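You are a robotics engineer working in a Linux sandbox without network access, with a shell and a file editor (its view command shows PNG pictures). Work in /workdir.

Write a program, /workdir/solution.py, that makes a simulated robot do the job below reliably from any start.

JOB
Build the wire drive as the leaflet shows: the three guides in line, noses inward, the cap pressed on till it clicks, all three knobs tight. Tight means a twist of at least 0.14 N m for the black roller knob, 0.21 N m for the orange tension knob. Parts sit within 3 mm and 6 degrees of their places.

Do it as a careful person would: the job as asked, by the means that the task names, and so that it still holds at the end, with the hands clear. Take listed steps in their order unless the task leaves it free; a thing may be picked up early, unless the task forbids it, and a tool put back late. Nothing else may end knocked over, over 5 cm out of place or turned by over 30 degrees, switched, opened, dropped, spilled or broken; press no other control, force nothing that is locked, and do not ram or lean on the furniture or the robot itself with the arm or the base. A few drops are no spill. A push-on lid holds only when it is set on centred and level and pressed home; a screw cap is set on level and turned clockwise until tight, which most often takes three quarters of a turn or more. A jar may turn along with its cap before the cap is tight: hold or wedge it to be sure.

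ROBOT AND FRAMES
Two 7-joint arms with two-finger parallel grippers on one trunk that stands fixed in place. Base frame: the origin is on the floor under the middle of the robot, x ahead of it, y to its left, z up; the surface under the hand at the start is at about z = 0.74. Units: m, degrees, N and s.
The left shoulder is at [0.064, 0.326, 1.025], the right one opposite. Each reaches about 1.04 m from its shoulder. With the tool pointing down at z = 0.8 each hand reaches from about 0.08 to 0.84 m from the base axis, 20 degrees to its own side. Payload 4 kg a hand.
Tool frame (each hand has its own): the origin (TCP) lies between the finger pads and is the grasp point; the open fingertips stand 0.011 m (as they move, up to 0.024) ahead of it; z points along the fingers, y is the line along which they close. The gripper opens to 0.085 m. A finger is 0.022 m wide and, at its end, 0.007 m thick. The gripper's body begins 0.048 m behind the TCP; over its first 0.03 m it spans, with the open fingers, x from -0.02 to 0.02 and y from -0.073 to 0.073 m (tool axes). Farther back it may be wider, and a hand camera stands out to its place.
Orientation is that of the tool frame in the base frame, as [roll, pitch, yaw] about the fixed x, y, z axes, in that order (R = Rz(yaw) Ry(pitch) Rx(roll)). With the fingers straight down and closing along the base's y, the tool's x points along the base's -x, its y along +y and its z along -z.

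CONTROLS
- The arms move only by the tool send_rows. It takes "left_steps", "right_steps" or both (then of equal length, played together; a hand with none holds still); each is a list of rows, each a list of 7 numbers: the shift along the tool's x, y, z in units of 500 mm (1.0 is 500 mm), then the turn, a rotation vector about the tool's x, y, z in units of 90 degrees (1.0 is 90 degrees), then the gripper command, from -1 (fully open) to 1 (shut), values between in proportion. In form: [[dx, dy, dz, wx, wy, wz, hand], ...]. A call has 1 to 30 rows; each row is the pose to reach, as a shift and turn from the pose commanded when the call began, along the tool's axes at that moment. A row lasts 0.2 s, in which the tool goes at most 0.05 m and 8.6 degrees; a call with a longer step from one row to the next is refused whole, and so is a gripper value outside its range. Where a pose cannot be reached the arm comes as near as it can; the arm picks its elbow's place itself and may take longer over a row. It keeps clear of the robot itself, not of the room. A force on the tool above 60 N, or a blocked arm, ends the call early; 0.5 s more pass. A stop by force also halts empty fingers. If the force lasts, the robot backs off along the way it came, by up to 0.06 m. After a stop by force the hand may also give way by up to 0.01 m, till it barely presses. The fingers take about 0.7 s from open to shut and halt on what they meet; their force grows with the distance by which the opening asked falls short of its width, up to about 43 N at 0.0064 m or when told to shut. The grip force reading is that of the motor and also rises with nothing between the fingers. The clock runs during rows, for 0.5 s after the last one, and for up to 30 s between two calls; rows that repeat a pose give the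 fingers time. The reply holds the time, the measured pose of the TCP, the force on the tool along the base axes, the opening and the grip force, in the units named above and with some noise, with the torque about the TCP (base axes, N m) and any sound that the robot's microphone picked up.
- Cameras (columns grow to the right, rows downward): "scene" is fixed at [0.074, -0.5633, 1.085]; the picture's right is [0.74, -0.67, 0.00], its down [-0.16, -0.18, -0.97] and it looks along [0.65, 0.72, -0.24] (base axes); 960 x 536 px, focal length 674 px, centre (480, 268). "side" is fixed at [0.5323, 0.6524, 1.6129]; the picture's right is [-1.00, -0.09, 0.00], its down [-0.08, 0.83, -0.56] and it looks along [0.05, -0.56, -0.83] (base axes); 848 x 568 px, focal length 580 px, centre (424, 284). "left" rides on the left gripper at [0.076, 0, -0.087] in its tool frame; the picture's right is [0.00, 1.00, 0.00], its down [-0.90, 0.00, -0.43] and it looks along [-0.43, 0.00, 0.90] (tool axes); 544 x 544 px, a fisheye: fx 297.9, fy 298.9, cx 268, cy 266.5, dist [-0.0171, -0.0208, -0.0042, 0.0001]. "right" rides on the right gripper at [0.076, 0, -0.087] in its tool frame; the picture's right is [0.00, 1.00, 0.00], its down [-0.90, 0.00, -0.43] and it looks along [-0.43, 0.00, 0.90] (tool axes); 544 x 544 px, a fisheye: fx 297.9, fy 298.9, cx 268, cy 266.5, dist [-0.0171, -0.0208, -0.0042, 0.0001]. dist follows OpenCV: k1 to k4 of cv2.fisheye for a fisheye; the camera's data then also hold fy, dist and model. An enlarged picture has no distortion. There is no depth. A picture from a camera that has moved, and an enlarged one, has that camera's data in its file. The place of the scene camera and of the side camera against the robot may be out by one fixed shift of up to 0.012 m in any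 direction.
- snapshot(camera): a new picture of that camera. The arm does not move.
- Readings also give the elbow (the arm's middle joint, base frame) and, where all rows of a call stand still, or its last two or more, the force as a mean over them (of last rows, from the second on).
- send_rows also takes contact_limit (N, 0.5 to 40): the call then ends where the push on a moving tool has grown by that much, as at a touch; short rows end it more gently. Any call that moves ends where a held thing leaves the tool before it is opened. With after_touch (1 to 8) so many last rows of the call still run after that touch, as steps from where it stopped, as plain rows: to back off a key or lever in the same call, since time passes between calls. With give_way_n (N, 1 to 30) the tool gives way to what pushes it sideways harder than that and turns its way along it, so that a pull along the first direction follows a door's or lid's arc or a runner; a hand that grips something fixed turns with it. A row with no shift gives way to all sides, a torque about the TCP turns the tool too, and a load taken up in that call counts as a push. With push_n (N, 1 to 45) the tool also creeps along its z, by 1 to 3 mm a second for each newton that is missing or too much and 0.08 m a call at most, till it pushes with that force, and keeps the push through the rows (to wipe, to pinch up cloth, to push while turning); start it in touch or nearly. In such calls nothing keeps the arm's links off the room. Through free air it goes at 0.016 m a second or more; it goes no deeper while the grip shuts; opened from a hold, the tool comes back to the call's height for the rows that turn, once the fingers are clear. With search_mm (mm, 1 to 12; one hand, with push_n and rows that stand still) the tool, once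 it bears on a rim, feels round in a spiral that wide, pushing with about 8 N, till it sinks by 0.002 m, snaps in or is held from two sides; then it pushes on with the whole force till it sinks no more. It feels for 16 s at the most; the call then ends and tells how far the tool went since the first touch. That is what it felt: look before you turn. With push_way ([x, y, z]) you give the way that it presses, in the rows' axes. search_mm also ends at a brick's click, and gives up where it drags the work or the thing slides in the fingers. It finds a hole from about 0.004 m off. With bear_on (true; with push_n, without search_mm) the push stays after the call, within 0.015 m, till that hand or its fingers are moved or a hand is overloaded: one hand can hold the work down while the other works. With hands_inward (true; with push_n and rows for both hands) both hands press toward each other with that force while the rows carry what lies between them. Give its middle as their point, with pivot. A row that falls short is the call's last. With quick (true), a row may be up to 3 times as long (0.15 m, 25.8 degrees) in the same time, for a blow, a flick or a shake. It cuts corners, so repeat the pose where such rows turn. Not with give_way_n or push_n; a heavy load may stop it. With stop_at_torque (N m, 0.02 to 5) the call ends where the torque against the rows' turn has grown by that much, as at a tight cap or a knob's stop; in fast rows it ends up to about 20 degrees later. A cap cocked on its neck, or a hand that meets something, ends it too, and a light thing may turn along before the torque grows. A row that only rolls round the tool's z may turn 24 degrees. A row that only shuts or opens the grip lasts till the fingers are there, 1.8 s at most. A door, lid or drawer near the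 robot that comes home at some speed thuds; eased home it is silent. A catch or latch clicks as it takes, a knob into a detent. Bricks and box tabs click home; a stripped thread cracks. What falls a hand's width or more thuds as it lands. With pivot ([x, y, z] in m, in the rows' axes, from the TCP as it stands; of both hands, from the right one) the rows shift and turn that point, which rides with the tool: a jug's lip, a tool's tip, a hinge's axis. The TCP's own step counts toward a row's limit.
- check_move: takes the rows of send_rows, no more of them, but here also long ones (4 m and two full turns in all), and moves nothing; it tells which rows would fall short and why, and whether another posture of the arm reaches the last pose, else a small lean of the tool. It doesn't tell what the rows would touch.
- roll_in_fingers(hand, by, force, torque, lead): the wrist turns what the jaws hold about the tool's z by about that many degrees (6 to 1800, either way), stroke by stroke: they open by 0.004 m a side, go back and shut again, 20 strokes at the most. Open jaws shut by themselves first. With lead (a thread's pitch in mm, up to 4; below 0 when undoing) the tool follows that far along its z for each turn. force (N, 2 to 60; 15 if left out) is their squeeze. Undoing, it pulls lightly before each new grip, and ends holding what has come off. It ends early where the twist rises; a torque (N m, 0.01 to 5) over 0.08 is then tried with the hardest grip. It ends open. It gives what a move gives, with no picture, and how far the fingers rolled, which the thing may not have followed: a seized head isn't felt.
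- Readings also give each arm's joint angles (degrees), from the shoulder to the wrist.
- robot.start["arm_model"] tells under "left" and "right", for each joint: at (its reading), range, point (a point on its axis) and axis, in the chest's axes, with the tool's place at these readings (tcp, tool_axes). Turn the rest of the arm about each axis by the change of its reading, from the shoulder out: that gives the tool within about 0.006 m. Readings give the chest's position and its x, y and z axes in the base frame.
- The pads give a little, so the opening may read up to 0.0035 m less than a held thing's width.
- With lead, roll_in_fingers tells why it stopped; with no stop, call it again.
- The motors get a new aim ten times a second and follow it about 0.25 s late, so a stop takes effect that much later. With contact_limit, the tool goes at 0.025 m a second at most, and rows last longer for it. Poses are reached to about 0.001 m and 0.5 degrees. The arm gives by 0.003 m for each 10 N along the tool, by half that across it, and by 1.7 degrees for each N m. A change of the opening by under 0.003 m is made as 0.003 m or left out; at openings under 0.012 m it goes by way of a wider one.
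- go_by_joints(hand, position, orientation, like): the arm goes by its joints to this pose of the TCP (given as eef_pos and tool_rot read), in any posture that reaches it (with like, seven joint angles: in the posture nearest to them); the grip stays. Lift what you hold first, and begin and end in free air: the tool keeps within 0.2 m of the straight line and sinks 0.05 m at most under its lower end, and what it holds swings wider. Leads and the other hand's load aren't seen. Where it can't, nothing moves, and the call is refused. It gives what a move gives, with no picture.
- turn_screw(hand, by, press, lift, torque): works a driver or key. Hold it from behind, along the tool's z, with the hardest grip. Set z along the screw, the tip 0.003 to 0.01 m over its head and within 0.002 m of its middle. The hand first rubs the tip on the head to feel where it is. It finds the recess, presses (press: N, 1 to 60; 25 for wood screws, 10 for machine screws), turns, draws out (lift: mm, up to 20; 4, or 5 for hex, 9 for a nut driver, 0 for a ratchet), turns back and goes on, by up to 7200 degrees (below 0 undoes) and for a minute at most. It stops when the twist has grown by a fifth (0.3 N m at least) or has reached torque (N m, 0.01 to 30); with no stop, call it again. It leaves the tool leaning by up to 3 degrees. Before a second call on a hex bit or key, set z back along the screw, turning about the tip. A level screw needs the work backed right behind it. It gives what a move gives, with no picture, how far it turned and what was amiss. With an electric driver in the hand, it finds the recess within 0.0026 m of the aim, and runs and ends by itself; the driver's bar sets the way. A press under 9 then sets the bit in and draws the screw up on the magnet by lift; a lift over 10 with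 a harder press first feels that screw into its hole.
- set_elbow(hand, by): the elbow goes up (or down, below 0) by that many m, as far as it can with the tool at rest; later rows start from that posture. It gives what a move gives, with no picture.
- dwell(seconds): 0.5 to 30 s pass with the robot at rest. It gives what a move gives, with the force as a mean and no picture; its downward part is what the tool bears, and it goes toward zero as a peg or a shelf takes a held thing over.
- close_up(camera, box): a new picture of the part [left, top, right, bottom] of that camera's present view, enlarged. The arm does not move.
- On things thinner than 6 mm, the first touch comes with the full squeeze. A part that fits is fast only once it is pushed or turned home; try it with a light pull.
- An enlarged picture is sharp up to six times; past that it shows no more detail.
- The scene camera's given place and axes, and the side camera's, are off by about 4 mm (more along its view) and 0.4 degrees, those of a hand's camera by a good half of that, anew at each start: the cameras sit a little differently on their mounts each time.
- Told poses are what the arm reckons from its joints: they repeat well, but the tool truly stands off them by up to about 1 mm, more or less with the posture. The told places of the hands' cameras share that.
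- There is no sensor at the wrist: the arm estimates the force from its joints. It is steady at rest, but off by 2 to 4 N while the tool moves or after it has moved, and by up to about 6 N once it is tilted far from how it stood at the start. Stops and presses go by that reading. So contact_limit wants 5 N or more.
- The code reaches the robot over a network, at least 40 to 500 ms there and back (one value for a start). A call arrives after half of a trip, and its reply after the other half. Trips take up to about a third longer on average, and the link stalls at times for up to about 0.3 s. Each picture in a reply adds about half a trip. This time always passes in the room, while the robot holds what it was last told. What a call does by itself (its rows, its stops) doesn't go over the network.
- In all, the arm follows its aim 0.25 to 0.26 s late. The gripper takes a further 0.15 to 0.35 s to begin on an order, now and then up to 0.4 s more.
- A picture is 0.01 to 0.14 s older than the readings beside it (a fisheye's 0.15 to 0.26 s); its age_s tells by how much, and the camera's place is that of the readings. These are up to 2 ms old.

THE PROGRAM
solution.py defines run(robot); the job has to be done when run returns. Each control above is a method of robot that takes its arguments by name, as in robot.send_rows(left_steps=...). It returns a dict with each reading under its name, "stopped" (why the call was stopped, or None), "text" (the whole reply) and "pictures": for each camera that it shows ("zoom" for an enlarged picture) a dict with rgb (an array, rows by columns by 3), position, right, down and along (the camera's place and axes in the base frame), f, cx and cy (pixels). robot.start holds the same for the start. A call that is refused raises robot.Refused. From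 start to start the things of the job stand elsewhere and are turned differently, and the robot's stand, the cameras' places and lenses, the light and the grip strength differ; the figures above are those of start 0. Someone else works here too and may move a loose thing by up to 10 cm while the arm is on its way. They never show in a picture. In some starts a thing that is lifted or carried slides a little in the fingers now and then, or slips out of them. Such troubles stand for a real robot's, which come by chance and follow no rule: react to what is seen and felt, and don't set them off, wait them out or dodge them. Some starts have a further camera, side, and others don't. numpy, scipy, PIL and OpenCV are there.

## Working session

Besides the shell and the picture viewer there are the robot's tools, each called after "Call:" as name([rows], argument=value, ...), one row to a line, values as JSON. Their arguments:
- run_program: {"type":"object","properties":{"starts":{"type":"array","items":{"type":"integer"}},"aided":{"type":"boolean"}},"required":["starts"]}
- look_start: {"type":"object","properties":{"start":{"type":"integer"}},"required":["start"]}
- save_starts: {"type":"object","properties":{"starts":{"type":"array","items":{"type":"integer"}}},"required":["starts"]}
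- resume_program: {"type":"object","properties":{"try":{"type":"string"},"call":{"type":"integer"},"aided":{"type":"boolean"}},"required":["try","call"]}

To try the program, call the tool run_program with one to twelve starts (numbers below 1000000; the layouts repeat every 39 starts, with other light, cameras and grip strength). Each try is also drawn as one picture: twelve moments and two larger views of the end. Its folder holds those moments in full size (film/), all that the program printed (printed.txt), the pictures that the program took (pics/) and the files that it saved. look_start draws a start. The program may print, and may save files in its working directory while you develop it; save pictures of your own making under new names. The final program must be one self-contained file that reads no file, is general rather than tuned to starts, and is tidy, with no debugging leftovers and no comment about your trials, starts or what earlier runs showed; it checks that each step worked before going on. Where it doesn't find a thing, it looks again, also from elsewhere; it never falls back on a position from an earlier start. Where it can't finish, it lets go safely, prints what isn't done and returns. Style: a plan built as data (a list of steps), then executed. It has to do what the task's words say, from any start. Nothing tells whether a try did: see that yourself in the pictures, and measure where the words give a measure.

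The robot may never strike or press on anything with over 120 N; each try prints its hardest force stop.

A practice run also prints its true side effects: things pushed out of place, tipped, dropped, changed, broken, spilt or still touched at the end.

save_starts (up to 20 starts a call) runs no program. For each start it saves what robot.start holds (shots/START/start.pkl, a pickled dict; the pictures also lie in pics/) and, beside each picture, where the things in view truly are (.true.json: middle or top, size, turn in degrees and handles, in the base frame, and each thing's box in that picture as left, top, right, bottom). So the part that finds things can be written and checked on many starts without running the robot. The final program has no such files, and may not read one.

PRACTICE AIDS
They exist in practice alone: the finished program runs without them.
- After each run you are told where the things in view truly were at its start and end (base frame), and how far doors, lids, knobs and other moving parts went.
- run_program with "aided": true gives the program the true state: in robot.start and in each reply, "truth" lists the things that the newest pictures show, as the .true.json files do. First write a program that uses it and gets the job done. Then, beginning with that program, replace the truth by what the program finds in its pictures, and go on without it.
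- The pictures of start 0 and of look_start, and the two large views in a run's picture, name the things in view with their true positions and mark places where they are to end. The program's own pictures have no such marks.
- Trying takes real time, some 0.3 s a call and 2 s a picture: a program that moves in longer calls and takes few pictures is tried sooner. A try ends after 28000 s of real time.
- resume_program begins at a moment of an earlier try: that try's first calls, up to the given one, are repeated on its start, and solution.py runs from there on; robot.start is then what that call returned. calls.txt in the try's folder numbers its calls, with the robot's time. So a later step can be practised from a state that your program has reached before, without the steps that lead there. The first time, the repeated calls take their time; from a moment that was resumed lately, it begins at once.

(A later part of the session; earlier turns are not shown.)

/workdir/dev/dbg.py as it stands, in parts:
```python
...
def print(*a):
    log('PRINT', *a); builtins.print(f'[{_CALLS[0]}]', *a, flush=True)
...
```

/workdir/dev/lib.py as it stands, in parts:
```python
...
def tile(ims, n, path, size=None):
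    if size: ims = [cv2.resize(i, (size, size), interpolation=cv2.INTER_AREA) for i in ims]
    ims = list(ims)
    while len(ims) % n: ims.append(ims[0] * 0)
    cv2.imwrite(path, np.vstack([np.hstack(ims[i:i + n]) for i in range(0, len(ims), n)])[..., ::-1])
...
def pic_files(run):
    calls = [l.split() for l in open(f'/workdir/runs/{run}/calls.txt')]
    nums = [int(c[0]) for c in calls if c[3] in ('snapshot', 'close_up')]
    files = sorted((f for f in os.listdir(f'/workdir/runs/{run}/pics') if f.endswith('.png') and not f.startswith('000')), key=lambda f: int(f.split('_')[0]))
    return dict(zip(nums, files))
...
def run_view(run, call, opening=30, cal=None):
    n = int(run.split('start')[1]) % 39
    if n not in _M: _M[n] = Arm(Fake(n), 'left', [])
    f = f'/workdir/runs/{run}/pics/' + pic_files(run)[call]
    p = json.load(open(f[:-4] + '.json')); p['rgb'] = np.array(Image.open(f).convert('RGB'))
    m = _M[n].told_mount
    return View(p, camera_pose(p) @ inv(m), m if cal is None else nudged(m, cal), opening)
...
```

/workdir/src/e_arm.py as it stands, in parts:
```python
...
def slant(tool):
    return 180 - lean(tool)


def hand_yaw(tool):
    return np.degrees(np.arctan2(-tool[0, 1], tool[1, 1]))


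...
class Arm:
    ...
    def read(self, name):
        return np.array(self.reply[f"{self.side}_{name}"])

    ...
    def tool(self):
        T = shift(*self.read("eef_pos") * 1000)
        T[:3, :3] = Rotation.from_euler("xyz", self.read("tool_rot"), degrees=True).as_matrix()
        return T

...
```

```bash
cd /workdir; cat src/c_parts.py src/f_bench.py; cat dev/dbg.py dev/t5.py
```

```text
# ---------------------------------------------------------------- the kit

TABLE = 740.0
PLATE = 78.0  # the top of the base's plate over the table


def base_shape():
    """The origin is on the plate's top in the middle of the wire's line; x runs with the wire."""
    base = Shape(1.6).rectangle(-94.1, 94.1, -64.1, 68.8, -1.3).rectangle(-70.1, -20.05, -62.2, -50.1, 0)
    base.solid(-75, 75, -45, 50, -PLATE, -50).solid(-95, 95, -65, 70, -50, -3).solid(-92, 92, -62, 67, -3, 0)
    base.lathe([(3, 0), (3, 12.4), (2, 13.9)]).lathe([(5, 0), (5, 18), (3.8, 19.9)], 0, -36)
    base.lathe([(8, 0), (8, 22.5), (3.9, 22.5), (3.9, 36.8), (3, 38.5)], 0, 52)
    for side in (-1, 1):
        for y in (-52.2, 56.9):
            base.ring(5.55, 0.15, side * 80, y).solid(side * 80 - 10, side * 80 + 10, y - 10, y + 10, -PLATE, -50)
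        base.lathe([(5, 0), (5, 20.6), (3.8, 22.5), (3, 22.5), (3, 28), (2, 29.5)], side * 30, -20)
        base.lathe([(4, 0), (4, 29.7), (2.8, 31.5)], side * 30, 20)
        x = side * 72
        base.rectangle(x - 10.3, x + 10.3, -12.2, 12.2, 8.4).rectangle(x - 7.4, x + 7.4, -9.45, 9.45, 8.4)
        base.solid(x - 10.3, x + 10.3, -12.2, 12.2, 0, 8.4)
    return base


def end_guide_shape():
    return Shape().block(-6.75, 6.75, -8.8, 8.8, 0.3, 31.9).rod([(4, 7), (4, 17), (1.8, 26)], 16)


def bridge_shape():
    corners = [(-42, -11), (42, -11), (42, 11), (12, 11), (12, 44), (-12, 44), (-12, 11), (-42, 11)]
    bridge = Shape().outline(corners, 0).outline(corners, 8).solid(-42, 42, -11, 11, 0, 8).solid(-12, 12, 0, 44, 0, 8)
    return bridge.bore(4.6, 8, -30, 0).bore(4.6, 8, 30, 0).bore(4.6, 8, 0, 32).block(-16.6, 16.6, -5.2, 5.2, 8, 19.7)


@dataclass(frozen=True)
class Grip:
    """Where the pads may bear on a part."""
    heading: float  # of the line of closing, in the part's frame
    width: float
    low: float  # the strip on which they bear reaches from this height
    high: float  # to this one
    x: float = 0.0
    y: float = 0.0
    axial: bool = False  # the line of closing is the part's axis instead, and the strip runs outward

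    @property
    def frame(self):
        """The frame with y along the line of closing and z along the strip."""
        return shift(z=self.width / 2) @ turn(x=90) if self.axial else shift(self.x, self.y) @ turn(z=self.heading + 90)


def pinch(thickness, inner, outer):
    return Grip(0, thickness, inner, outer, axial=True)


@dataclass(eq=False)
class Kind:
    name: str
    colour: tuple  # the log of red and of blue over green
    radius: float
    height: float
    folds: int  # it looks the same after a turn of 360 / folds degrees (0: after any turn)
    shape: Shape
    grips: list  # the best first
    spare_grips: list  # further ones, for a part that has fallen
    reversible: bool = False  # it is the same upside down

    @cached_property
    def plain(self):
        return self.shape.smoothed()

    @property
    def centre(self):
        return np.r_[self.shape.middle[:2], self.height / 2]

    @property
    def outline(self):
        """About the most that it covers of a picture, as an area."""
        return 4 * self.radius * max(self.radius, self.height)

    def righted(self, pose):
        """Of the poses in which it looks the same, the more upright."""
        return pose @ shift(z=self.height) @ turn(x=180) if self.reversible and lean(pose) > 90 else pose

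    def squared(self, pose):
        """A lying round part's pose, spun a little so that some of its grips close on a level line."""
        spin = np.degrees(np.arctan2(-pose[2, 0], pose[2, 1]))
        if self.folds == 1 or abs(pose[2, 2]) > 0.5:
            return pose
        return pose @ turn(z=wrap(spin, 15) if self.folds else spin)

    @property
    def likenesses(self):
        folds = self.folds or 36
        return [turn(z=360 * k / folds) for k in range(folds)]


BASE = base_shape()
UNDER_PLATE = Shape().solid(-95, 95, -65, 70, -PLATE, -3)  # from here nothing can be lifted straight up
PINION = Kind(
    "brass pinion", (0.3, -0.9), 14, 10, 28,
    Shape().bore(5.3, 10).star(14.3, 0, 10, 28, 1.8),
    [Grip(0, 27, 2.5, 10)], [Grip(0, 27, 0, 7.5), pinch(10, 6, 14)], reversible=True)
CENTRE_GUIDE = Kind(
    "white centre guide", (0.1, -0.2), 8, 30, 2,
    Shape().ring(3.5, 0).lathe([(7, 0), (7, 29.3)]).rod([(2, 7), (2, 10.4)], 16.3).rod([(2, -7), (2, -10.4)], 16.3),
    [Grip(90, 14, 13, 29), Grip(60, 14, 13, 29), Grip(120, 14, 13, 29), Grip(0, 14, 20.5, 29), Grip(90, 14, 23.5, 29)],
    [Grip(a, 14, *band) for a in range(0, 180, 15) for band in ((0, 12), (20.5, 29))] + [pinch(29.5, -6, 6)])
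CAP = Kind(
    "yellow shaft cap", (0.2, -0.9), 9, 16, 0,
    Shape().ring(5.2, 0).ring(8.9, 11.1).lathe([(8.9, 0.7), (8.9, 14.5)]),
    [Grip(0, 18, 4, 14)], [Grip(0, 18, 0, 10), pinch(16, -6, 6)])
DRIVE_GEAR = Kind(
    "black drive gear", (0.05, -0.05), 20, 22, 40,
    Shape().bore(5.3, 22).lathe([(11, 10), (11, 21), (10, 22)]).star(20.6, 0, 10, 40, 1.6),
    [Grip(0, 22, 12.5, 21)], [Grip(0, 40, 0, 10), pinch(10, 12, 20)])
FEED_ROLLER = Kind(
    "grooved feed roller", (0.1, -0.15), 19, 12, 0,
    Shape().ring(11.3, 11.4).bore(12, 12).lathe([(19, 0.5), (19, 11.4), (18.4, 12)]),
    [Grip(0, 38, 2.5, 11)], [Grip(0, 38, 1, 9.5), pinch(12, 12, 19)], reversible=True)
ROLLER_KNOB = Kind(
    "black roller knob", (0.05, -0.05), 13.5, 23, 8,
    Shape().bore(3.3, 23).ring(7.7, 0).lathe([(13.5, 0), (13.5, 2.2), (7.9, 2.2), (7.9, 9)]).star(13.1, 9, 23, 8, 2.3),
    [Grip(22.5, 25.5, 12, 23)], [Grip(0, 26.5, 8, 18), Grip(22.5, 26.5, 8, 18), Grip(0, 27, 0, 11)])
PRESSURE_ROLLER = Kind(
    "geared pressure roller", (0.1, -0.15), 20, 22, 40,
    Shape().bore(4.3, 21.4).ring(5, 22).lathe([(19, 10), (19, 21.4), (18.4, 22)]).star(20.7, 0, 10, 40, 1.5),
    [Grip(0, 38, 12.5, 21)], [Grip(0, 40, 0, 10), pinch(22, 8, 19)])
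INLET_GUIDE = Kind(
    "blue inlet guide", (-0.4, 0.4), 13, 32, 1, end_guide_shape(),
    [Grip(90, 18, 14, 32), Grip(0, 14, 22.5, 32)], [Grip(90, 18, 0, 18), Grip(0, 14, 0, 9.5), pinch(32, -6, 6)],
    reversible=True)
OUTLET_GUIDE = replace(INLET_GUIDE, name="brass outlet guide", colour=(0.25, -0.85))
BRIDGE = Kind(
    "red pressure bridge", (0.8, -0.2), 44, 20, 1, bridge_shape(),
    [Grip(90, 10.5, 10.5, 19), Grip(0, 36, 10.5, 19)],
    [Grip(0, 24, 0, 8, 0, 28), Grip(0, 24, 0, 8, 0, 37), Grip(90, 22, 0, 8, -30, 0), Grip(90, 22, 0, 8, 30, 0)])
TENSION_KNOB = Kind(
    "orange tension knob", (0.8, -0.6), 14.5, 34, 10,
    Shape().bore(4.3, 34).lathe([(8.8, 0), (8.8, 16)]).star(14.6, 16, 34, 10, 2.3),
    [Grip(18, 28.5, 18, 34)], [Grip(0, 28.5, 16, 28), Grip(18, 28.5, 16, 28), Grip(0, 18, 0, 13)])

NOZZLES = np.array([(x, 0, 16.3) for x in (-10, -9, -8, 8, 9, 10)])  # the centre guide's brass
NOZZLE_TOPS = np.vstack([NOZZLES + way for way in ((0, 0, 2), (0, 1.3, 1.4), (0, -1.3, 1.4))])
PITCH = 1.0  # of the knobs' threads


@dataclass(eq=False)
class Place:
    kind: Kind
    seat: np.ndarray  # in the base's frame
    entry: float  # how far over the seat the part meets its post or socket
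    rest: float = 0.0  # how far over the seat it stays till it is pressed or screwed home
    tight: float = 0.0  # the twist (N m) at which a knob is tight
    covers: "Place" = None  # a part that cannot be set right any more once this one is on


ON_MOTOR = Place(PINION, shift(0, -36, 0), 20)
IN_MIDDLE = Place(CENTRE_GUIDE, shift(0, 0, 0), 14)
OVER_PINION = Place(CAP, shift(0, -36, 10), 10, 1.5)
GEARS = [Place(DRIVE_GEAR, shift(x, -20, 0), 29.5) for x in (-30, 30)]
FEEDS = [Place(FEED_ROLLER, shift(x, -20, 10), 19.5) for x in (-30, 30)]
KNOBS = [Place(ROLLER_KNOB, shift(x, -20, 22.5), 7, 6, 0.14) for x in (-30, 30)]
PRESSERS = [Place(PRESSURE_ROLLER, shift(x, 20, 0), 31.5) for x in (-30, 30)]
AT_INLET = Place(INLET_GUIDE, shift(-72, 0, 0), 8.5)
AT_OUTLET = Place(OUTLET_GUIDE, shift(72, 0, 0) @ turn(z=180), 8.5)
OVER_PRESSERS = Place(BRIDGE, shift(0, 20, 22.5), 16, covers=IN_MIDDLE)
OVER_BRIDGE = Place(TENSION_KNOB, shift(0, 52, 30.5), 8, 6, 0.21)

PLAN = [
    ("seat", ON_MOTOR), ("seat", IN_MIDDLE),
    ("seat", OVER_PINION), ("press", OVER_PINION),
    ("seat", GEARS[0]), ("seat", GEARS[1]),
    ("seat", FEEDS[0]), ("seat", FEEDS[1]),
    ("seat", KNOBS[0]), ("screw", KNOBS[0]), ("seat", KNOBS[1]), ("screw", KNOBS[1]),
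    ("seat", PRESSERS[0]), ("seat", PRESSERS[1]),
    ("seat", AT_INLET), ("seat", AT_OUTLET),
    ("seat", OVER_PRESSERS),
    ("seat", OVER_BRIDGE), ("screw", OVER_BRIDGE),
]
PLACES = [place for action, place in PLAN if action == "seat"]
KINDS = list(dict.fromkeys(place.kind for place in PLACES))


# ---------------------------------------------------------------- the bench from above

CELL = 2.0
GRID = np.stack(np.meshgrid(np.arange(150, 1150, CELL), np.arange(-700, 900, CELL), indexing="ij"), -1)
LABEL = shift(-45, -56)  # the middle of the base's yellow label, which is 50 long

Blob = namedtuple("Blob", "point area colour")


def disc(diameter):
    n = int(diameter / CELL) | 1
    return cv2.getStructuringElement(cv2.MORPH_ELLIPSE, (n, n))


def patches(mask):
    count, labels = cv2.connectedComponents(np.uint8(mask))
    return (labels == i for i in range(1, count))


class Overview:
    """A fisheye picture laid out on the grid: which cells it shows, and how far they differ from the bare table."""

    def __init__(self, view):
        self.view, self.level = view, TABLE + 10
        self.colour, self.seen = self.laid_out(self.level)
        red = self.colour[..., 0]
        usual = np.median(self.colour[self.seen & (red <= np.percentile(red[self.seen], 40))], axis=0)
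        self.contrast = norm(self.colour - usual) - 0.03
        for _ in range(2):
            bare = np.float32(self.bare)
            sums = cv2.GaussianBlur(self.colour * bare[..., None], (0, 0), 12) + 0.02 * usual
            self.contrast = norm(self.colour - sums / (cv2.GaussianBlur(bare, (0, 0), 12)[..., None] + 0.02))

    @property
    def bare(self):
        return self.seen & (self.contrast < 0.1)

    def laid_out(self, z):
        view, points = self.view, np.dstack([GRID, np.full(GRID.shape[:2], z)])
        seen = norm(GRID - view.eye[:2]) < view.eye[2] - z
        seen[seen] = unit(points[seen] - view.eye) @ view.camera[:3, 2] > 0.68
        seen[seen] = ~view.hand[0].hides(apply(inv(view.tool), points[seen]), apply(inv(view.tool), view.eye), -2)
        pixels = np.zeros(GRID.shape)
        pixels[seen] = view.project(points[seen])
        log = np.log(view.sample(cv2.GaussianBlur(np.float32(view.picture["rgb"]), (0, 0), 0.9), pixels) + 2)
        return log[..., [0, 2]] - log[..., [1]], seen

    def base_guesses(self):
        """The poses in which the base may stand, going by what looks like its label."""
        colour, seen = self.laid_out(TABLE + PLATE)
        yellow = np.uint8(seen & (colour[..., 1] < -0.65) & (colour[..., 0] < 0.5))
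        for patch in patches(cv2.morphologyEx(yellow, cv2.MORPH_CLOSE, disc(6))):
            middle, sides, angle = cv2.minAreaRect(np.float32(GRID[patch]))
            if 40 < max(sides) < 58 and 5 < min(sides) < 20:
                for way in (0, 180):
                    yield shift(*middle, TABLE + PLATE) @ turn(z=angle + way + 90 * np.argmax(sides)) @ inv(LABEL)

    def blobs(self, known):
        """The small things that stand out from the table beside the known bodies, the clearest first."""
        seen, eye = self.seen.copy(), self.view.eye
        rays = np.dstack([GRID, np.full(GRID.shape[:2], self.level)]) - eye
        on_table = eye + rays * (eye[2] - TABLE) / (eye[2] - self.level)
        for shape, T in known:
            seen[seen] = ~shape.hides(apply(inv(T), on_table[seen]), apply(inv(T), eye), -5)
        for least in (0.17, 0.1):
            marked = np.uint8(~seen | (self.contrast > least))
            small = marked & ~cv2.morphologyEx(marked, cv2.MORPH_OPEN, disc(70)) & seen
            for patch in patches(cv2.morphologyEx(small, cv2.MORPH_OPEN, disc(6))):
                if patch.sum() * CELL ** 2 > 120:
                    yield Blob(np.r_[GRID[patch].mean(0), self.level], patch.sum() * CELL ** 2,
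                               np.median(self.colour[patch], axis=0))

    def empty_at(self, point, radius):
        return self.bare[norm(GRID - point[:2]) < radius].mean() > 0.93


class Bench:
    """Where the table has been seen bare; all else may be in the hands' way."""

    def __init__(self):
        self.bare = np.zeros(GRID.shape[:2], bool)
        self.vacant = self.bare.copy()
        self.room = np.zeros(GRID.shape[:2], np.float32)

    def note(self, overview, base):
        self.bare |= overview.bare
        self.vacant |= overview.bare
        free = self.bare if base is None else self.bare | (norm(GRID - base[:2, 3]) < 150)
        taken = cv2.morphologyEx(np.uint8(~free), cv2.MORPH_OPEN, disc(50))
        inside, outside = (cv2.distanceTransform(mask, cv2.DIST_L2, 5) for mask in (taken, 1 - taken))
        self.room = (outside - inside) * CELL

    def claim(self, spot):
        """Keeps a spot from being chosen again till it is seen bare anew."""
        self.vacant &= norm(GRID - spot[:2, 3]) > 70

    def distance(self, points):
        """About how far the points are from the clutter, which is taken to narrow with height."""
        i, j = np.clip((points[:, :2] - GRID[0, 0]) / CELL, 0, np.array(self.room.shape) - 1).astype(int).T
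        return self.room[i, j] + 0.25 * (points[:, 2] - TABLE)




# ---- development hooks
import pickle, time, json, os, builtins
np.set_printoptions(precision=2, suppress=True, linewidth=200)
_N = [0]; _CALLS = [0]; _T = [0]; _TRUTH = [None]; _LINES = []; _JOB = [None]; _VIEWS = []
def log(*a):
    _LINES.append(f'[{_CALLS[0]} {_T[0]:.0f}s] ' + ' '.join(str(round(x, 2) if isinstance(x, float) else x) for x in a))
def print(*a):
    log('PRINT', *a); builtins.print(f'[{_CALLS[0]}]', *a, flush=True)
def _draw(v, items, tag):
    im = np.ascontiguousarray((255 * (v.picture['rgb'] / 255.) ** 0.7).astype(np.uint8))
    for shape, T, others in items:
        for u in v.edges(shape, T, others)[1]:
            cv2.circle(im, tuple(np.round(u * 16).astype(int)), 12, (255, 0, 255), -1, cv2.LINE_AA, 4)
    name = f"v{_CALLS[0]:04d}_{tag}"
    cv2.imwrite(name + '.jpg', im[..., ::-1], [cv2.IMWRITE_JPEG_QUALITY, 80])
    return name
import sys
def _who(n=2):
    return sys._getframe(n).f_code.co_name
_locate = locate
_ID = []
def locate(view, kind, guess, others, spread, swing):
    r = _locate(view, kind, guess, others, spread, swing)
    who = _who()
    if who == 'identify':
        _ID.append((view, kind, r, others))
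    else:
        log(' ', who, kind.name, float(r[1]), r[2], gap(guess, r[0]), 'depth', float(_X[0][6]), _draw(view, [(kind.shape, r[0], others)], who))
    return r
_locate_base = locate_base
def locate_base(view, guess, others, spread, swing):
    r = _locate_base(view, guess, others, spread, swing)
    log('  base', _who(), float(r[1]), gap(guess, r[0]), _draw(view, [(BASE, r[0], others)], 'base') if r[1] < 0.55 or not swing else '')
    return r
_adjust = adjust
_X = [None]
def adjust(*a):
    _X[0] = _adjust(*a); return _X[0]
_refine = refine
def refine(view, shape, T, sigma, others, *a, **k):
    r = _refine(view, shape, T, sigma, others, *a, **k)
    if _who(3) == 'check_hold':
        job = _JOB[0]
        log('  hold-fit', gap(inv(job.load.held), inv(view.tool) @ r.pose), 'depth', float(_X[0][6]), float(r.score), job.load.arm.opening, _draw(view, [(shape, r.pose, others)], 'hold'), _true_in_hand(view))
    return r
def _true_in_hand(view):
    job = _JOB[0]
    for t in _TRUTH[0] or []:
        if t['name'] == job.load.kind.name and norm(np.array(t['centre']) * 1000 - view.tool[:3, 3]) < 45:
            return 'true', apply(inv(view.tool), np.array(t['centre']) * 1000), t['tilt']
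    return ''
def _wrap(cls, name, after=None, before=None):
    f = getattr(cls, name)
    def g(self, *a, **k):
        if before: before(self, *a, **k)
        r = f(self, *a, **k)
        if after: after(self, r, *a, **k)
        return r
    g.__name__ = name
    setattr(cls, name, g)
def _ident(self, r, arm, blob):
    best = sorted(_ID, key=lambda x: -x[2][2] * (x[2][1] - 0.3))
    new = len(self.parts) > _N[0]
    log('  identify', blob.point[:2], blob.area, blob.colour, 'NEW ' + self.parts[-1].kind.name if new else 'none', [(x[1].name[-12:], round(float(x[2][1]), 2), x[2][2]) for x in best[:2]],
        _draw(best[0][0], [(best[0][1].shape, best[0][2][0], best[0][3])], 'id') if best and not new else '')
    _ID.clear()
_wrap(Job, 'identify', _ident, lambda self, *a: _N.__setitem__(0, len(self.parts)))
_wrap(Job, 'scan', lambda self, r, *a: log('SCAN', a, len(self.parts), self.complete()))
_wrap(Job, 'calibrate', lambda self, r, arm: log('CAL', arm.side, gap(arm.told_mount, arm.mount)))
_wrap(Job, 'take', lambda self, r, p, rt: log('  gripped', rt.arm.opening, rt.arm.read('finger_force'), gap(rt.hold.tool, self.load.held), _true_in_hand(rt.arm)) if False else log('  gripped', rt.arm.opening, rt.arm.read('finger_force'), gap(rt.hold.tool, self.load.held), _true_in_hand(type('V', (), dict(tool=rt.arm.tool)))),
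      lambda self, p, rt: log('TAKE', p.kind.name, p.pose[:2, 3], float(rt.cost), rt.arm.side, rt.hold.tilt, rt.hold.grip, 'rolls', float(rt.arm.wrist_roll(rt.take)), float(rt.arm.wrist_roll(rt.put))))
_wrap(Job, 'set_down', before=lambda self, t: log('SET DOWN', t[:3, 3]))
_wrap(Job, 'reach_for', lambda self, r, *a: log('REACH', a[0].kind.name, r[0].arm.side, r[0].hold.tilt, float(r[0].cost)))
_wrap(Job, 'stroke', lambda self, r, *a: log('  stroke', float(a[3]), float(a[4]), (r or '')[:20]))
_wrap(Job, 'sight_knob', lambda self, r, arm, place: log('  knob', gap(self.base @ place.seat, r)))
_wrap(Job, 'holds_fast', lambda self, r, *a: log('  holds_fast', r))
_wrap(Job, 'leeway', lambda self, r, *a: log('  leeway', r))
_wrap(Job, 'free_hand', before=lambda self: log('FREE HAND', self.active.tool[:3, 3], self.active.opening, self.load and self.load.kind.name))
_KNOWN = {}
def _true_of(kind):
    job = _JOB[0]
    placed = [apply(T, s.middle) for s, T in job.bodies() if s is kind.shape]
    seen = [(when, [int(v) for v in c], t) for (n, _), (c, t, when) in _KNOWN.items() if n == kind.name and all(norm(c - p) > 14 for p in placed)]
    return sorted(seen)[-1:]
_find_fallen = find_fallen
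def find_fallen(views, kind, middle, others, hints):
    t = time.process_time()
    r = _find_fallen(views, kind, middle, others, hints)
    if r.score > 0:
        ims = []
        for v in views:
            im = np.ascontiguousarray((255 * (v.picture['rgb'] / 255.) ** 0.7).astype(np.uint8))
            for u in v.edges(kind.plain, r.pose, others)[1]:
                cv2.circle(im, tuple(np.round(u * 16).astype(int)), 12, (255, 0, 255), -1, cv2.LINE_AA, 4)
            ims.append(cv2.resize(im, (480, 480)))
        name = f"f{_CALLS[0]:04d}_{int(middle[0])}_{int(middle[1])}"
        cv2.imwrite(name + '.jpg', np.hstack(ims)[..., ::-1], [cv2.IMWRITE_JPEG_QUALITY, 80])
        log('  fallen?', kind.name, middle, float(r.score), 'lean', float(lean(r.pose)), apply(r.pose, kind.centre), name, round(time.process_time() - t), 's')
    return r
def _examined(self, r, kind, middles, hints):
    log('EXAMINED', kind.name, len(middles), float(r.score), 'lean', float(lean(r.pose)), apply(r.pose, kind.centre), 'TRUE', _true_of(kind))
    pickle.dump(dict(kind=kind.name, middles=middles, hints=hints, views=_CIRC, true=_true_of(kind),
                     base=self.base, seated=[PLACES.index(p) for p in self.seated], parts=[(p.kind.name, p.pose) for p in self.parts]), open(f'ex_{_CALLS[0]:04d}.pkl', 'wb'))
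_CIRC = []
_circle = Job.circle
def _circ(self, *a):
    _CIRC.clear()
    for vs in _circle(self, *a):
        _CIRC.append([(v.picture, v.tool, self.active.mount) for v in vs]); yield vs
Job.circle = _circ
_wrap(Job, 'examine', _examined)
_wrap(Job, 'hunt', lambda self, r, kind: log('HUNTED', kind.name, float(lean(r)), apply(r, kind.centre), 'TRUE', _true_of(kind)), lambda self, kind: log('HUNT', kind.name, self.doubts))
_wrap(Job, 'rescue_route', lambda self, r, kind, pose, play, skew: log('RESCUE', kind.name, play, float(r.cost), *((r.arm.side, r.hold.grip, r.hold.tilt, 'slants', float(slant(r.take)), float(slant(r.put)), r.arm.posture(r.take), r.arm.posture(r.put), 'to lean', float(lean(r.put @ inv(r.hold.tool)))) if r.arm else ())))
_wrap(Job, 'grasp', lambda self, r, arm, hold, *a: log('  grasped', arm.opening, hold.grip.width))
_wrap(Job, 'gather', lambda self, r: None)
def _moved(self, r, goal, pace=20.0, **k):
    if k: log('  move', k, gap(goal, self.tool), self.read('contact_force'), (r or '')[:60])
_wrap(Arm, 'move', _moved)
def _called(self, r, control, **k):
    h = self.reply.get('heard')
    if h or control != 'send_rows' or 'push_n' in k or (r and 'contact_limit' not in k):
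        log('  call', control, 'heard', h, r, {a: b for a, b in self.reply.items() if a in ('fingers rolled', 'strokes')}, self.tool[:3, 3], self.read('joint angles'), self.reply['text'][-200:] if 'search_mm' in k else self.read('contact_force'))
_wrap(Arm, 'call', _called)
_wrap(Job, '__init__', lambda self, *a: _JOB.__setitem__(0, self))
_LOST = ['', 0]
class _Spy:
    def __init__(s, r): s.r = r; s.start = r.start; s.Refused = r.Refused
    def __getattr__(s, n):
        f = getattr(s.r, n)
        def g(**k):
            out = f(**k); _CALLS[0] += 1; _T[0] = out.get('time_s', _T[0])
            if 'truth' in out:
                _TRUTH[0] = out.pop('truth')
                for t in _TRUTH[0]:
                    c = np.array(t.get('centre', (0, 0, 0))) * 1000
                    for key in [key for key, v in _KNOWN.items() if key[0] == t['name'] and norm(v[0] - c) < 8]: del _KNOWN[key]
                    _KNOWN[t['name'], tuple(c)] = c, t.get('tilt'), _CALLS[0]
            if 'left the tool' in str(out.get('stopped')) and _JOB[0].load:
                _LOST[:] = [_JOB[0].load.kind.name, 2]; log('LOST', _LOST[0], _JOB[0].load.arm.tool[:3, 3], len(k.get('left_steps') or k.get('right_steps') or []), 'base', _JOB[0].base[:2, 3])
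            if n == 'snapshot' and _LOST[1] > 0:
                _LOST[1] -= 1
                log('FELL', [(t['name'], np.array(t['centre']) * 1000, t['tilt']) for t in _TRUTH[0] or [] if t['name'] == _LOST[0]])
            return out
        return g
_run = run
def run(robot):
    t = time.time()
    try:
        _run(_Spy(robot))
    finally:
        builtins.print('real', round(time.time() - t), 'cpu', round(time.process_time()), 'MB', __import__('resource').getrusage(0).ru_maxrss // 1024)
        open('log.txt', 'w').write('\n'.join(_LINES) + '\n')
exec(open('/workdir/dev/lib.py').read())
for n in map(int, sys.argv[1:]):
    job = Job(Fake(n)); job.bench.room += 100
    job.base = true_pose(TRUTH[n][0])
    job.parts = [Part(next(k for k in KINDS if k.name == t['name']), true_pose(t)) for t in TRUTH[n][1:] if any(k.name == t['name'] for k in KINDS)]
    out = []
    for action, place in PLAN:
        kind = place.kind; turning = place.tight > 0
        if action != 'seat':
            k = replace(kind, grips=[Grip(0, 0, 16, 16)]) if action == 'press' else kind
            r = job.route(k, place, job.seats(place), turning)
            if r.cost > 5: out.append(f'{action} {r.cost:.1f} {r.hold and (r.hold.tilt, r.hold.grip.low)} {job.leeway(r.arm, place, r.put) if turning and r.arm else ""}')
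            continue
        routes = [(p, job.route(kind, p, job.seats(place), turning)) for p in job.loose(kind)]
        part, r = min(routes, key=lambda r: r[1].cost)
        if r.cost > 7:
            put = job.route(kind, None, job.seats(place), turning)
            bodies = job.bodies(but=part)
            tk = min((abs(h.tilt) / 4 + best_stance(a, [part.pose @ S @ h.tool for S in kind.likenesses], h.grip.width + 14, [shift(z=45)], bodies, job.bench, 12).cost, h.tilt) for h in holds(kind) for a in job.arms)
            if put.cost > 5 or tk[0] > 6: out.append(f'{kind.name[-12:]} {part.pose[:2,3].round()} route {r.cost:.1f} put {put.cost:.1f}/{put.hold and put.hold.tilt} take {tk[0]:.1f}/{tk[1]}')
        job.parts.remove(part); job.seated.append(place)
    print(n, len(TRUTH[n]), out, flush=True)
```

Call:
save_starts(starts=[20,21,22,23,24,25,26,27,28,29])

```text
shots/20: start.pkl, pics/000_scene.true.json, pics/000_right.true.json, pics/000_left.true.json, pics/000_side.true.json
shots/21: start.pkl, pics/000_scene.true.json, pics/000_right.true.json, pics/000_left.true.json, pics/000_side.true.json
shots/22: start.pkl, pics/000_scene.true.json, pics/000_right.true.json, pics/000_left.true.json, pics/000_side.true.json
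shots/23: start.pkl, pics/000_scene.true.json, pics/000_right.true.json, pics/000_left.true.json, pics/000_side.true.json
shots/24: start.pkl, pics/000_scene.true.json, pics/000_right.true.json, pics/000_left.true.json, pics/000_side.true.json
shots/25: start.pkl, pics/000_scene.true.json, pics/000_right.true.json, pics/000_left.true.json, pics/000_side.true.json
shots/26: start.pkl, pics/000_scene.true.json, pics/000_right.true.json, pics/000_left.true.json, pics/000_side.true.json
shots/27: start.pkl, pics/000_scene.true.json, pics/000_right.true.json, pics/000_left.true.json, pics/000_side.true.json
shots/28: start.pkl, pics/000_scene.true.json, pics/000_right.true.json, pics/000_left.true.json, pics/000_side.true.json
shots/29: start.pkl, pics/000_scene.true.json, pics/000_right.true.json, pics/000_left.true.json, pics/000_side.true.json
```

```bash
cd /workdir; cat dev/lib.py; wc -l runs/037_start27/calls.txt; tail -130 runs/037_start27/calls.txt | cut -c1-220
```

```text
import glob, pickle, sys, time, json
exec(''.join(open(f).read() for f in sorted(glob.glob('/workdir/src/*.py'))))
np.set_printoptions(precision=2, suppress=True, linewidth=200)
class Fake:
    def __init__(s, n): s.start = pickle.load(open(f'/workdir/shots/{n}/start.pkl', 'rb'))
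TRUTH = pickle.load(open('/workdir/truth0.pkl', 'rb'))
def true_pose(t):
    c = np.array(t['centre']) * 1000; R = turn(z=t['yaw'])
    if 'base' in t['name']: return shift(c[0], c[1], 818) @ R @ shift(y=-2.4)
    off = {'blue inlet guide': (-9.6, 0), 'brass outlet guide': (-9.6, 0), 'red pressure bridge': (0, -16.5)}.get(t['name'], (0, 0))
    return shift(c[0], c[1], 740) @ R @ shift(*off)
def tile(ims, n, path, size=None):
    if size: ims = [cv2.resize(i, (size, size), interpolation=cv2.INTER_AREA) for i in ims]
    ims = list(ims)
    while len(ims) % n: ims.append(ims[0] * 0)
    cv2.imwrite(path, np.vstack([np.hstack(ims[i:i + n]) for i in range(0, len(ims), n)])[..., ::-1])
import os, re
from PIL import Image
def pic_files(run):
    calls = [l.split() for l in open(f'/workdir/runs/{run}/calls.txt')]
    nums = [int(c[0]) for c in calls if c[3] in ('snapshot', 'close_up')]
    files = sorted((f for f in os.listdir(f'/workdir/runs/{run}/pics') if f.endswith('.png') and not f.startswith('000')), key=lambda f: int(f.split('_')[0]))
    return dict(zip(nums, files))
_M = {}
def run_view(run, call, opening=30, cal=None):
    n = int(run.split('start')[1]) % 39
    if n not in _M: _M[n] = Arm(Fake(n), 'left', [])
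    f = f'/workdir/runs/{run}/pics/' + pic_files(run)[call]
    p = json.load(open(f[:-4] + '.json')); p['rgb'] = np.array(Image.open(f).convert('RGB'))
    m = _M[n].told_mount
    return View(p, camera_pose(p) @ inv(m), m if cal is None else nudged(m, cal), opening)
def overlay(v, items, gamma=0.7):
    im = np.ascontiguousarray((255 * (v.picture['rgb'] / 255.) ** gamma).astype(np.uint8))
    for shape, T, others in items:
        for u in v.edges(shape, T, others)[1]:
            cv2.circle(im, tuple(np.round(u * 16).astype(int)), 16, (255, 0, 255), -1, cv2.LINE_AA, 4)
    return im
def ray_at(v, z, px=None):
    p = v.picture; px = v.size / 2 if px is None else px
    d = v.camera[:3, :3] @ np.array([(px[0] - p['cx']) / p['f'], (px[1] - p['cy']) / p['f'], 1])
    return v.eye + d * (z - v.eye[2]) / d[2]
754 runs/037_start27/calls.txt
625 1147.9 s send_rows
626 1148.7 s send_rows
627 1149.4 s send_rows
628 1150.2 s send_rows
629 1153.0 s send_rows
630 1156.0 s send_rows
631 1156.7 s send_rows
632 1156.8 s close_up
633 1158.6 s send_rows
634 1159.9 s send_rows
635 1160.0 s close_up
636 1162.4 s send_rows
637 1163.7 s send_rows
638 1164.6 s send_rows
639 1165.5 s send_rows
640 1166.3 s send_rows
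641 1166.3 s close_up
642 1167.2 s send_rows
643 1169.6 s send_rows
644 1170.4 s send_rows
645 1171.1 s send_rows
646 1172.9 s send_rows
647 1172.9 s close_up
648 1174.8 s send_rows
649 1176.7 s send_rows
650 1177.5 s send_rows
651 1177.5 s close_up
652 1177.8 s close_up
653 1178.7 s send_rows
654 1179.5 s send_rows
655 1180.4 s send_rows
656 1181.4 s send_rows
657 1182.1 s send_rows
658 1183.3 s send_rows
659 1200.0 s send_rows
660 1201.3 s send_rows
661 1201.3 s close_up
662 1208.3 s send_rows
663 1210.3 s send_rows
664 1211.4 s send_rows
665 1211.5 s close_up
666 1211.8 s close_up
667 1213.2 s send_rows
668 1216.7 s send_rows
669 1217.5 s send_rows
670 1217.6 s close_up
671 1218.5 s send_rows
672 1219.4 s send_rows
673 1221.3 s send_rows
674 1224.1 s send_rows
675 1225.9 s send_rows
676 1232.4 s send_rows
677 1234.4 s send_rows
678 1239.7 s send_rows
679 1241.2 s send_rows
680 1250.2 s send_rows
681 1252.2 s send_rows
682 1257.5 s send_rows
683 1259.0 s send_rows
684 1265.6 s send_rows
685 1267.5 s send_rows
686 1272.7 s send_rows
687 1274.2 s send_rows
688 1281.7 s send_rows
689 1284.1 s send_rows
690 1289.5 s send_rows
691 1291.0 s send_rows
692 1298.0 s send_rows
693 1300.2 s send_rows
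694 1305.5 s send_rows
695 1307.2 s send_rows
696 1313.8 s send_rows
697 1315.8 s send_rows
698 1321.0 s send_rows
699 1322.5 s send_rows
700 1329.1 s send_rows
701 1331.5 s send_rows
702 1336.8 s send_rows
703 1338.5 s send_rows
704 1345.1 s send_rows
705 1347.1 s send_rows
706 1352.2 s send_rows
707 1354.0 s send_rows
708 1360.6 s send_rows
709 1362.6 s send_rows
710 1367.8 s send_rows
711 1369.4 s send_rows
712 1375.9 s send_rows
713 1378.3 s send_rows
714 1383.5 s send_rows
715 1385.5 s send_rows
716 1392.5 s send_rows
717 1395.0 s send_rows
718 1400.3 s send_rows
719 1402.1 s send_rows
720 1404.1 s send_rows
721 1405.9 s send_rows
722 1406.0 s close_up
723 1407.9 s send_rows
724 1409.6 s send_rows
725 1416.2 s send_rows
726 1418.4 s send_rows
727 1418.4 s close_up
728 1420.9 s send_rows
729 1422.7 s send_rows
730 1424.2 s send_rows
731 1426.0 s send_rows
732 1426.0 s close_up
733 1427.6 s send_rows
734 1429.3 s send_rows
735 1435.9 s send_rows
736 1437.5 s send_rows
737 1437.5 s close_up
738 1439.7 s send_rows
739 1441.4 s send_rows
740 1448.0 s send_rows
741 1449.8 s send_rows
742 1449.8 s close_up
743 1451.8 s send_rows
744 1453.5 s send_rows
745 1460.1 s send_rows
746 1461.8 s send_rows
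747 1461.9 s close_up
748 1463.2 s send_rows
749 1464.8 s send_rows
750 1465.5 s send_rows
751 1467.1 s send_rows
752 1468.5 s send_rows
753 1473.3 s send_rows
754 1474.8 s send_rows
```

View /workdir/runs/037_start27/film.png

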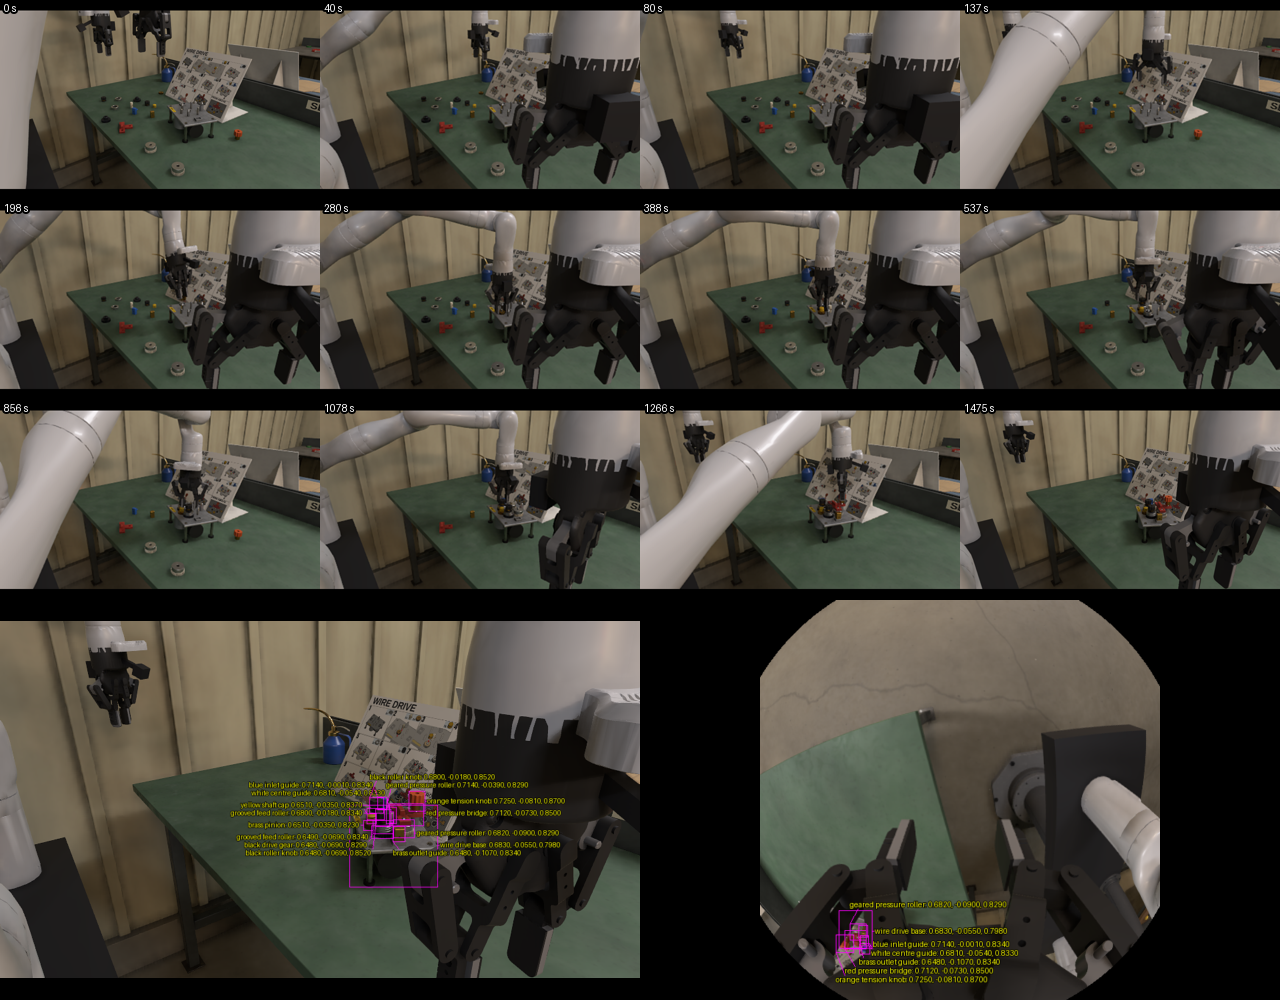

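```bash
cd /workdir; cat > /tmp/a.py <<'EOF'
exec(open('/workdir/dev/lib.py').read())
run='037_start27'
pf=pic_files(run)
ims=[]
for c in [k for k in pf if k>=635]:
    v=run_view(run,c)
    im=np.ascontiguousarray((255*(v.picture['rgb']/255.)**0.7).astype(np.uint8))
    im=cv2.resize(im,(400,400))
    cv2.putText(im,str(c),(5,25),0,0.9,(255,255,0),2)
    ims.append(im)
    print(c, v.tool[:3,3], slant(v.tool), hand_yaw(v.tool))
tile(ims,4,'/tmp/t.png')
EOF
OMP_NUM_THREADS=1 python3 /tmp/a.py
```

```text
635 [691.1  -43.68 910.13] 0.5562092360445945 -108.8790902695653
641 [ 773.61 -203.63  825.06] 4.898478929389086 -143.06400504903038
647 [ 766.84 -203.02  783.06] 4.811596960064293 -142.08651813564208
651 [720.33 -55.66 921.68] 5.037466309213613 -144.8446495059179
652 [720.36 -55.77 921.32] 5.002465567334781 -144.85035458465265
661 [717.37 -55.16 899.83] 7.080755688409283 -146.90633062075327
665 [714.61 -50.63 911.84] 7.075986876362634 132.8749490773732
666 [714.71 -50.86 911.63] 7.085018582312102 132.85779490458137
670 [718.39 -51.66 919.  ] 4.690677310015644 -144.75148481798826
722 [727.76 -62.47 894.87] 4.62837528553041 -101.50317652532017
727 [719.55 -46.43 895.42] 5.8470035204412625 -118.2446348410687
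732 [722.04 -56.7  893.24] 4.653766642910455 -96.12198449068217
737 [719.68 -52.8  893.74] 4.986215828407467 -114.03599893128789
742 [717.85 -50.53 892.92] 4.593974585278801 130.47538351548368
747 [718.4  -50.24 892.87] 4.629938593191412 130.8792196552776
```

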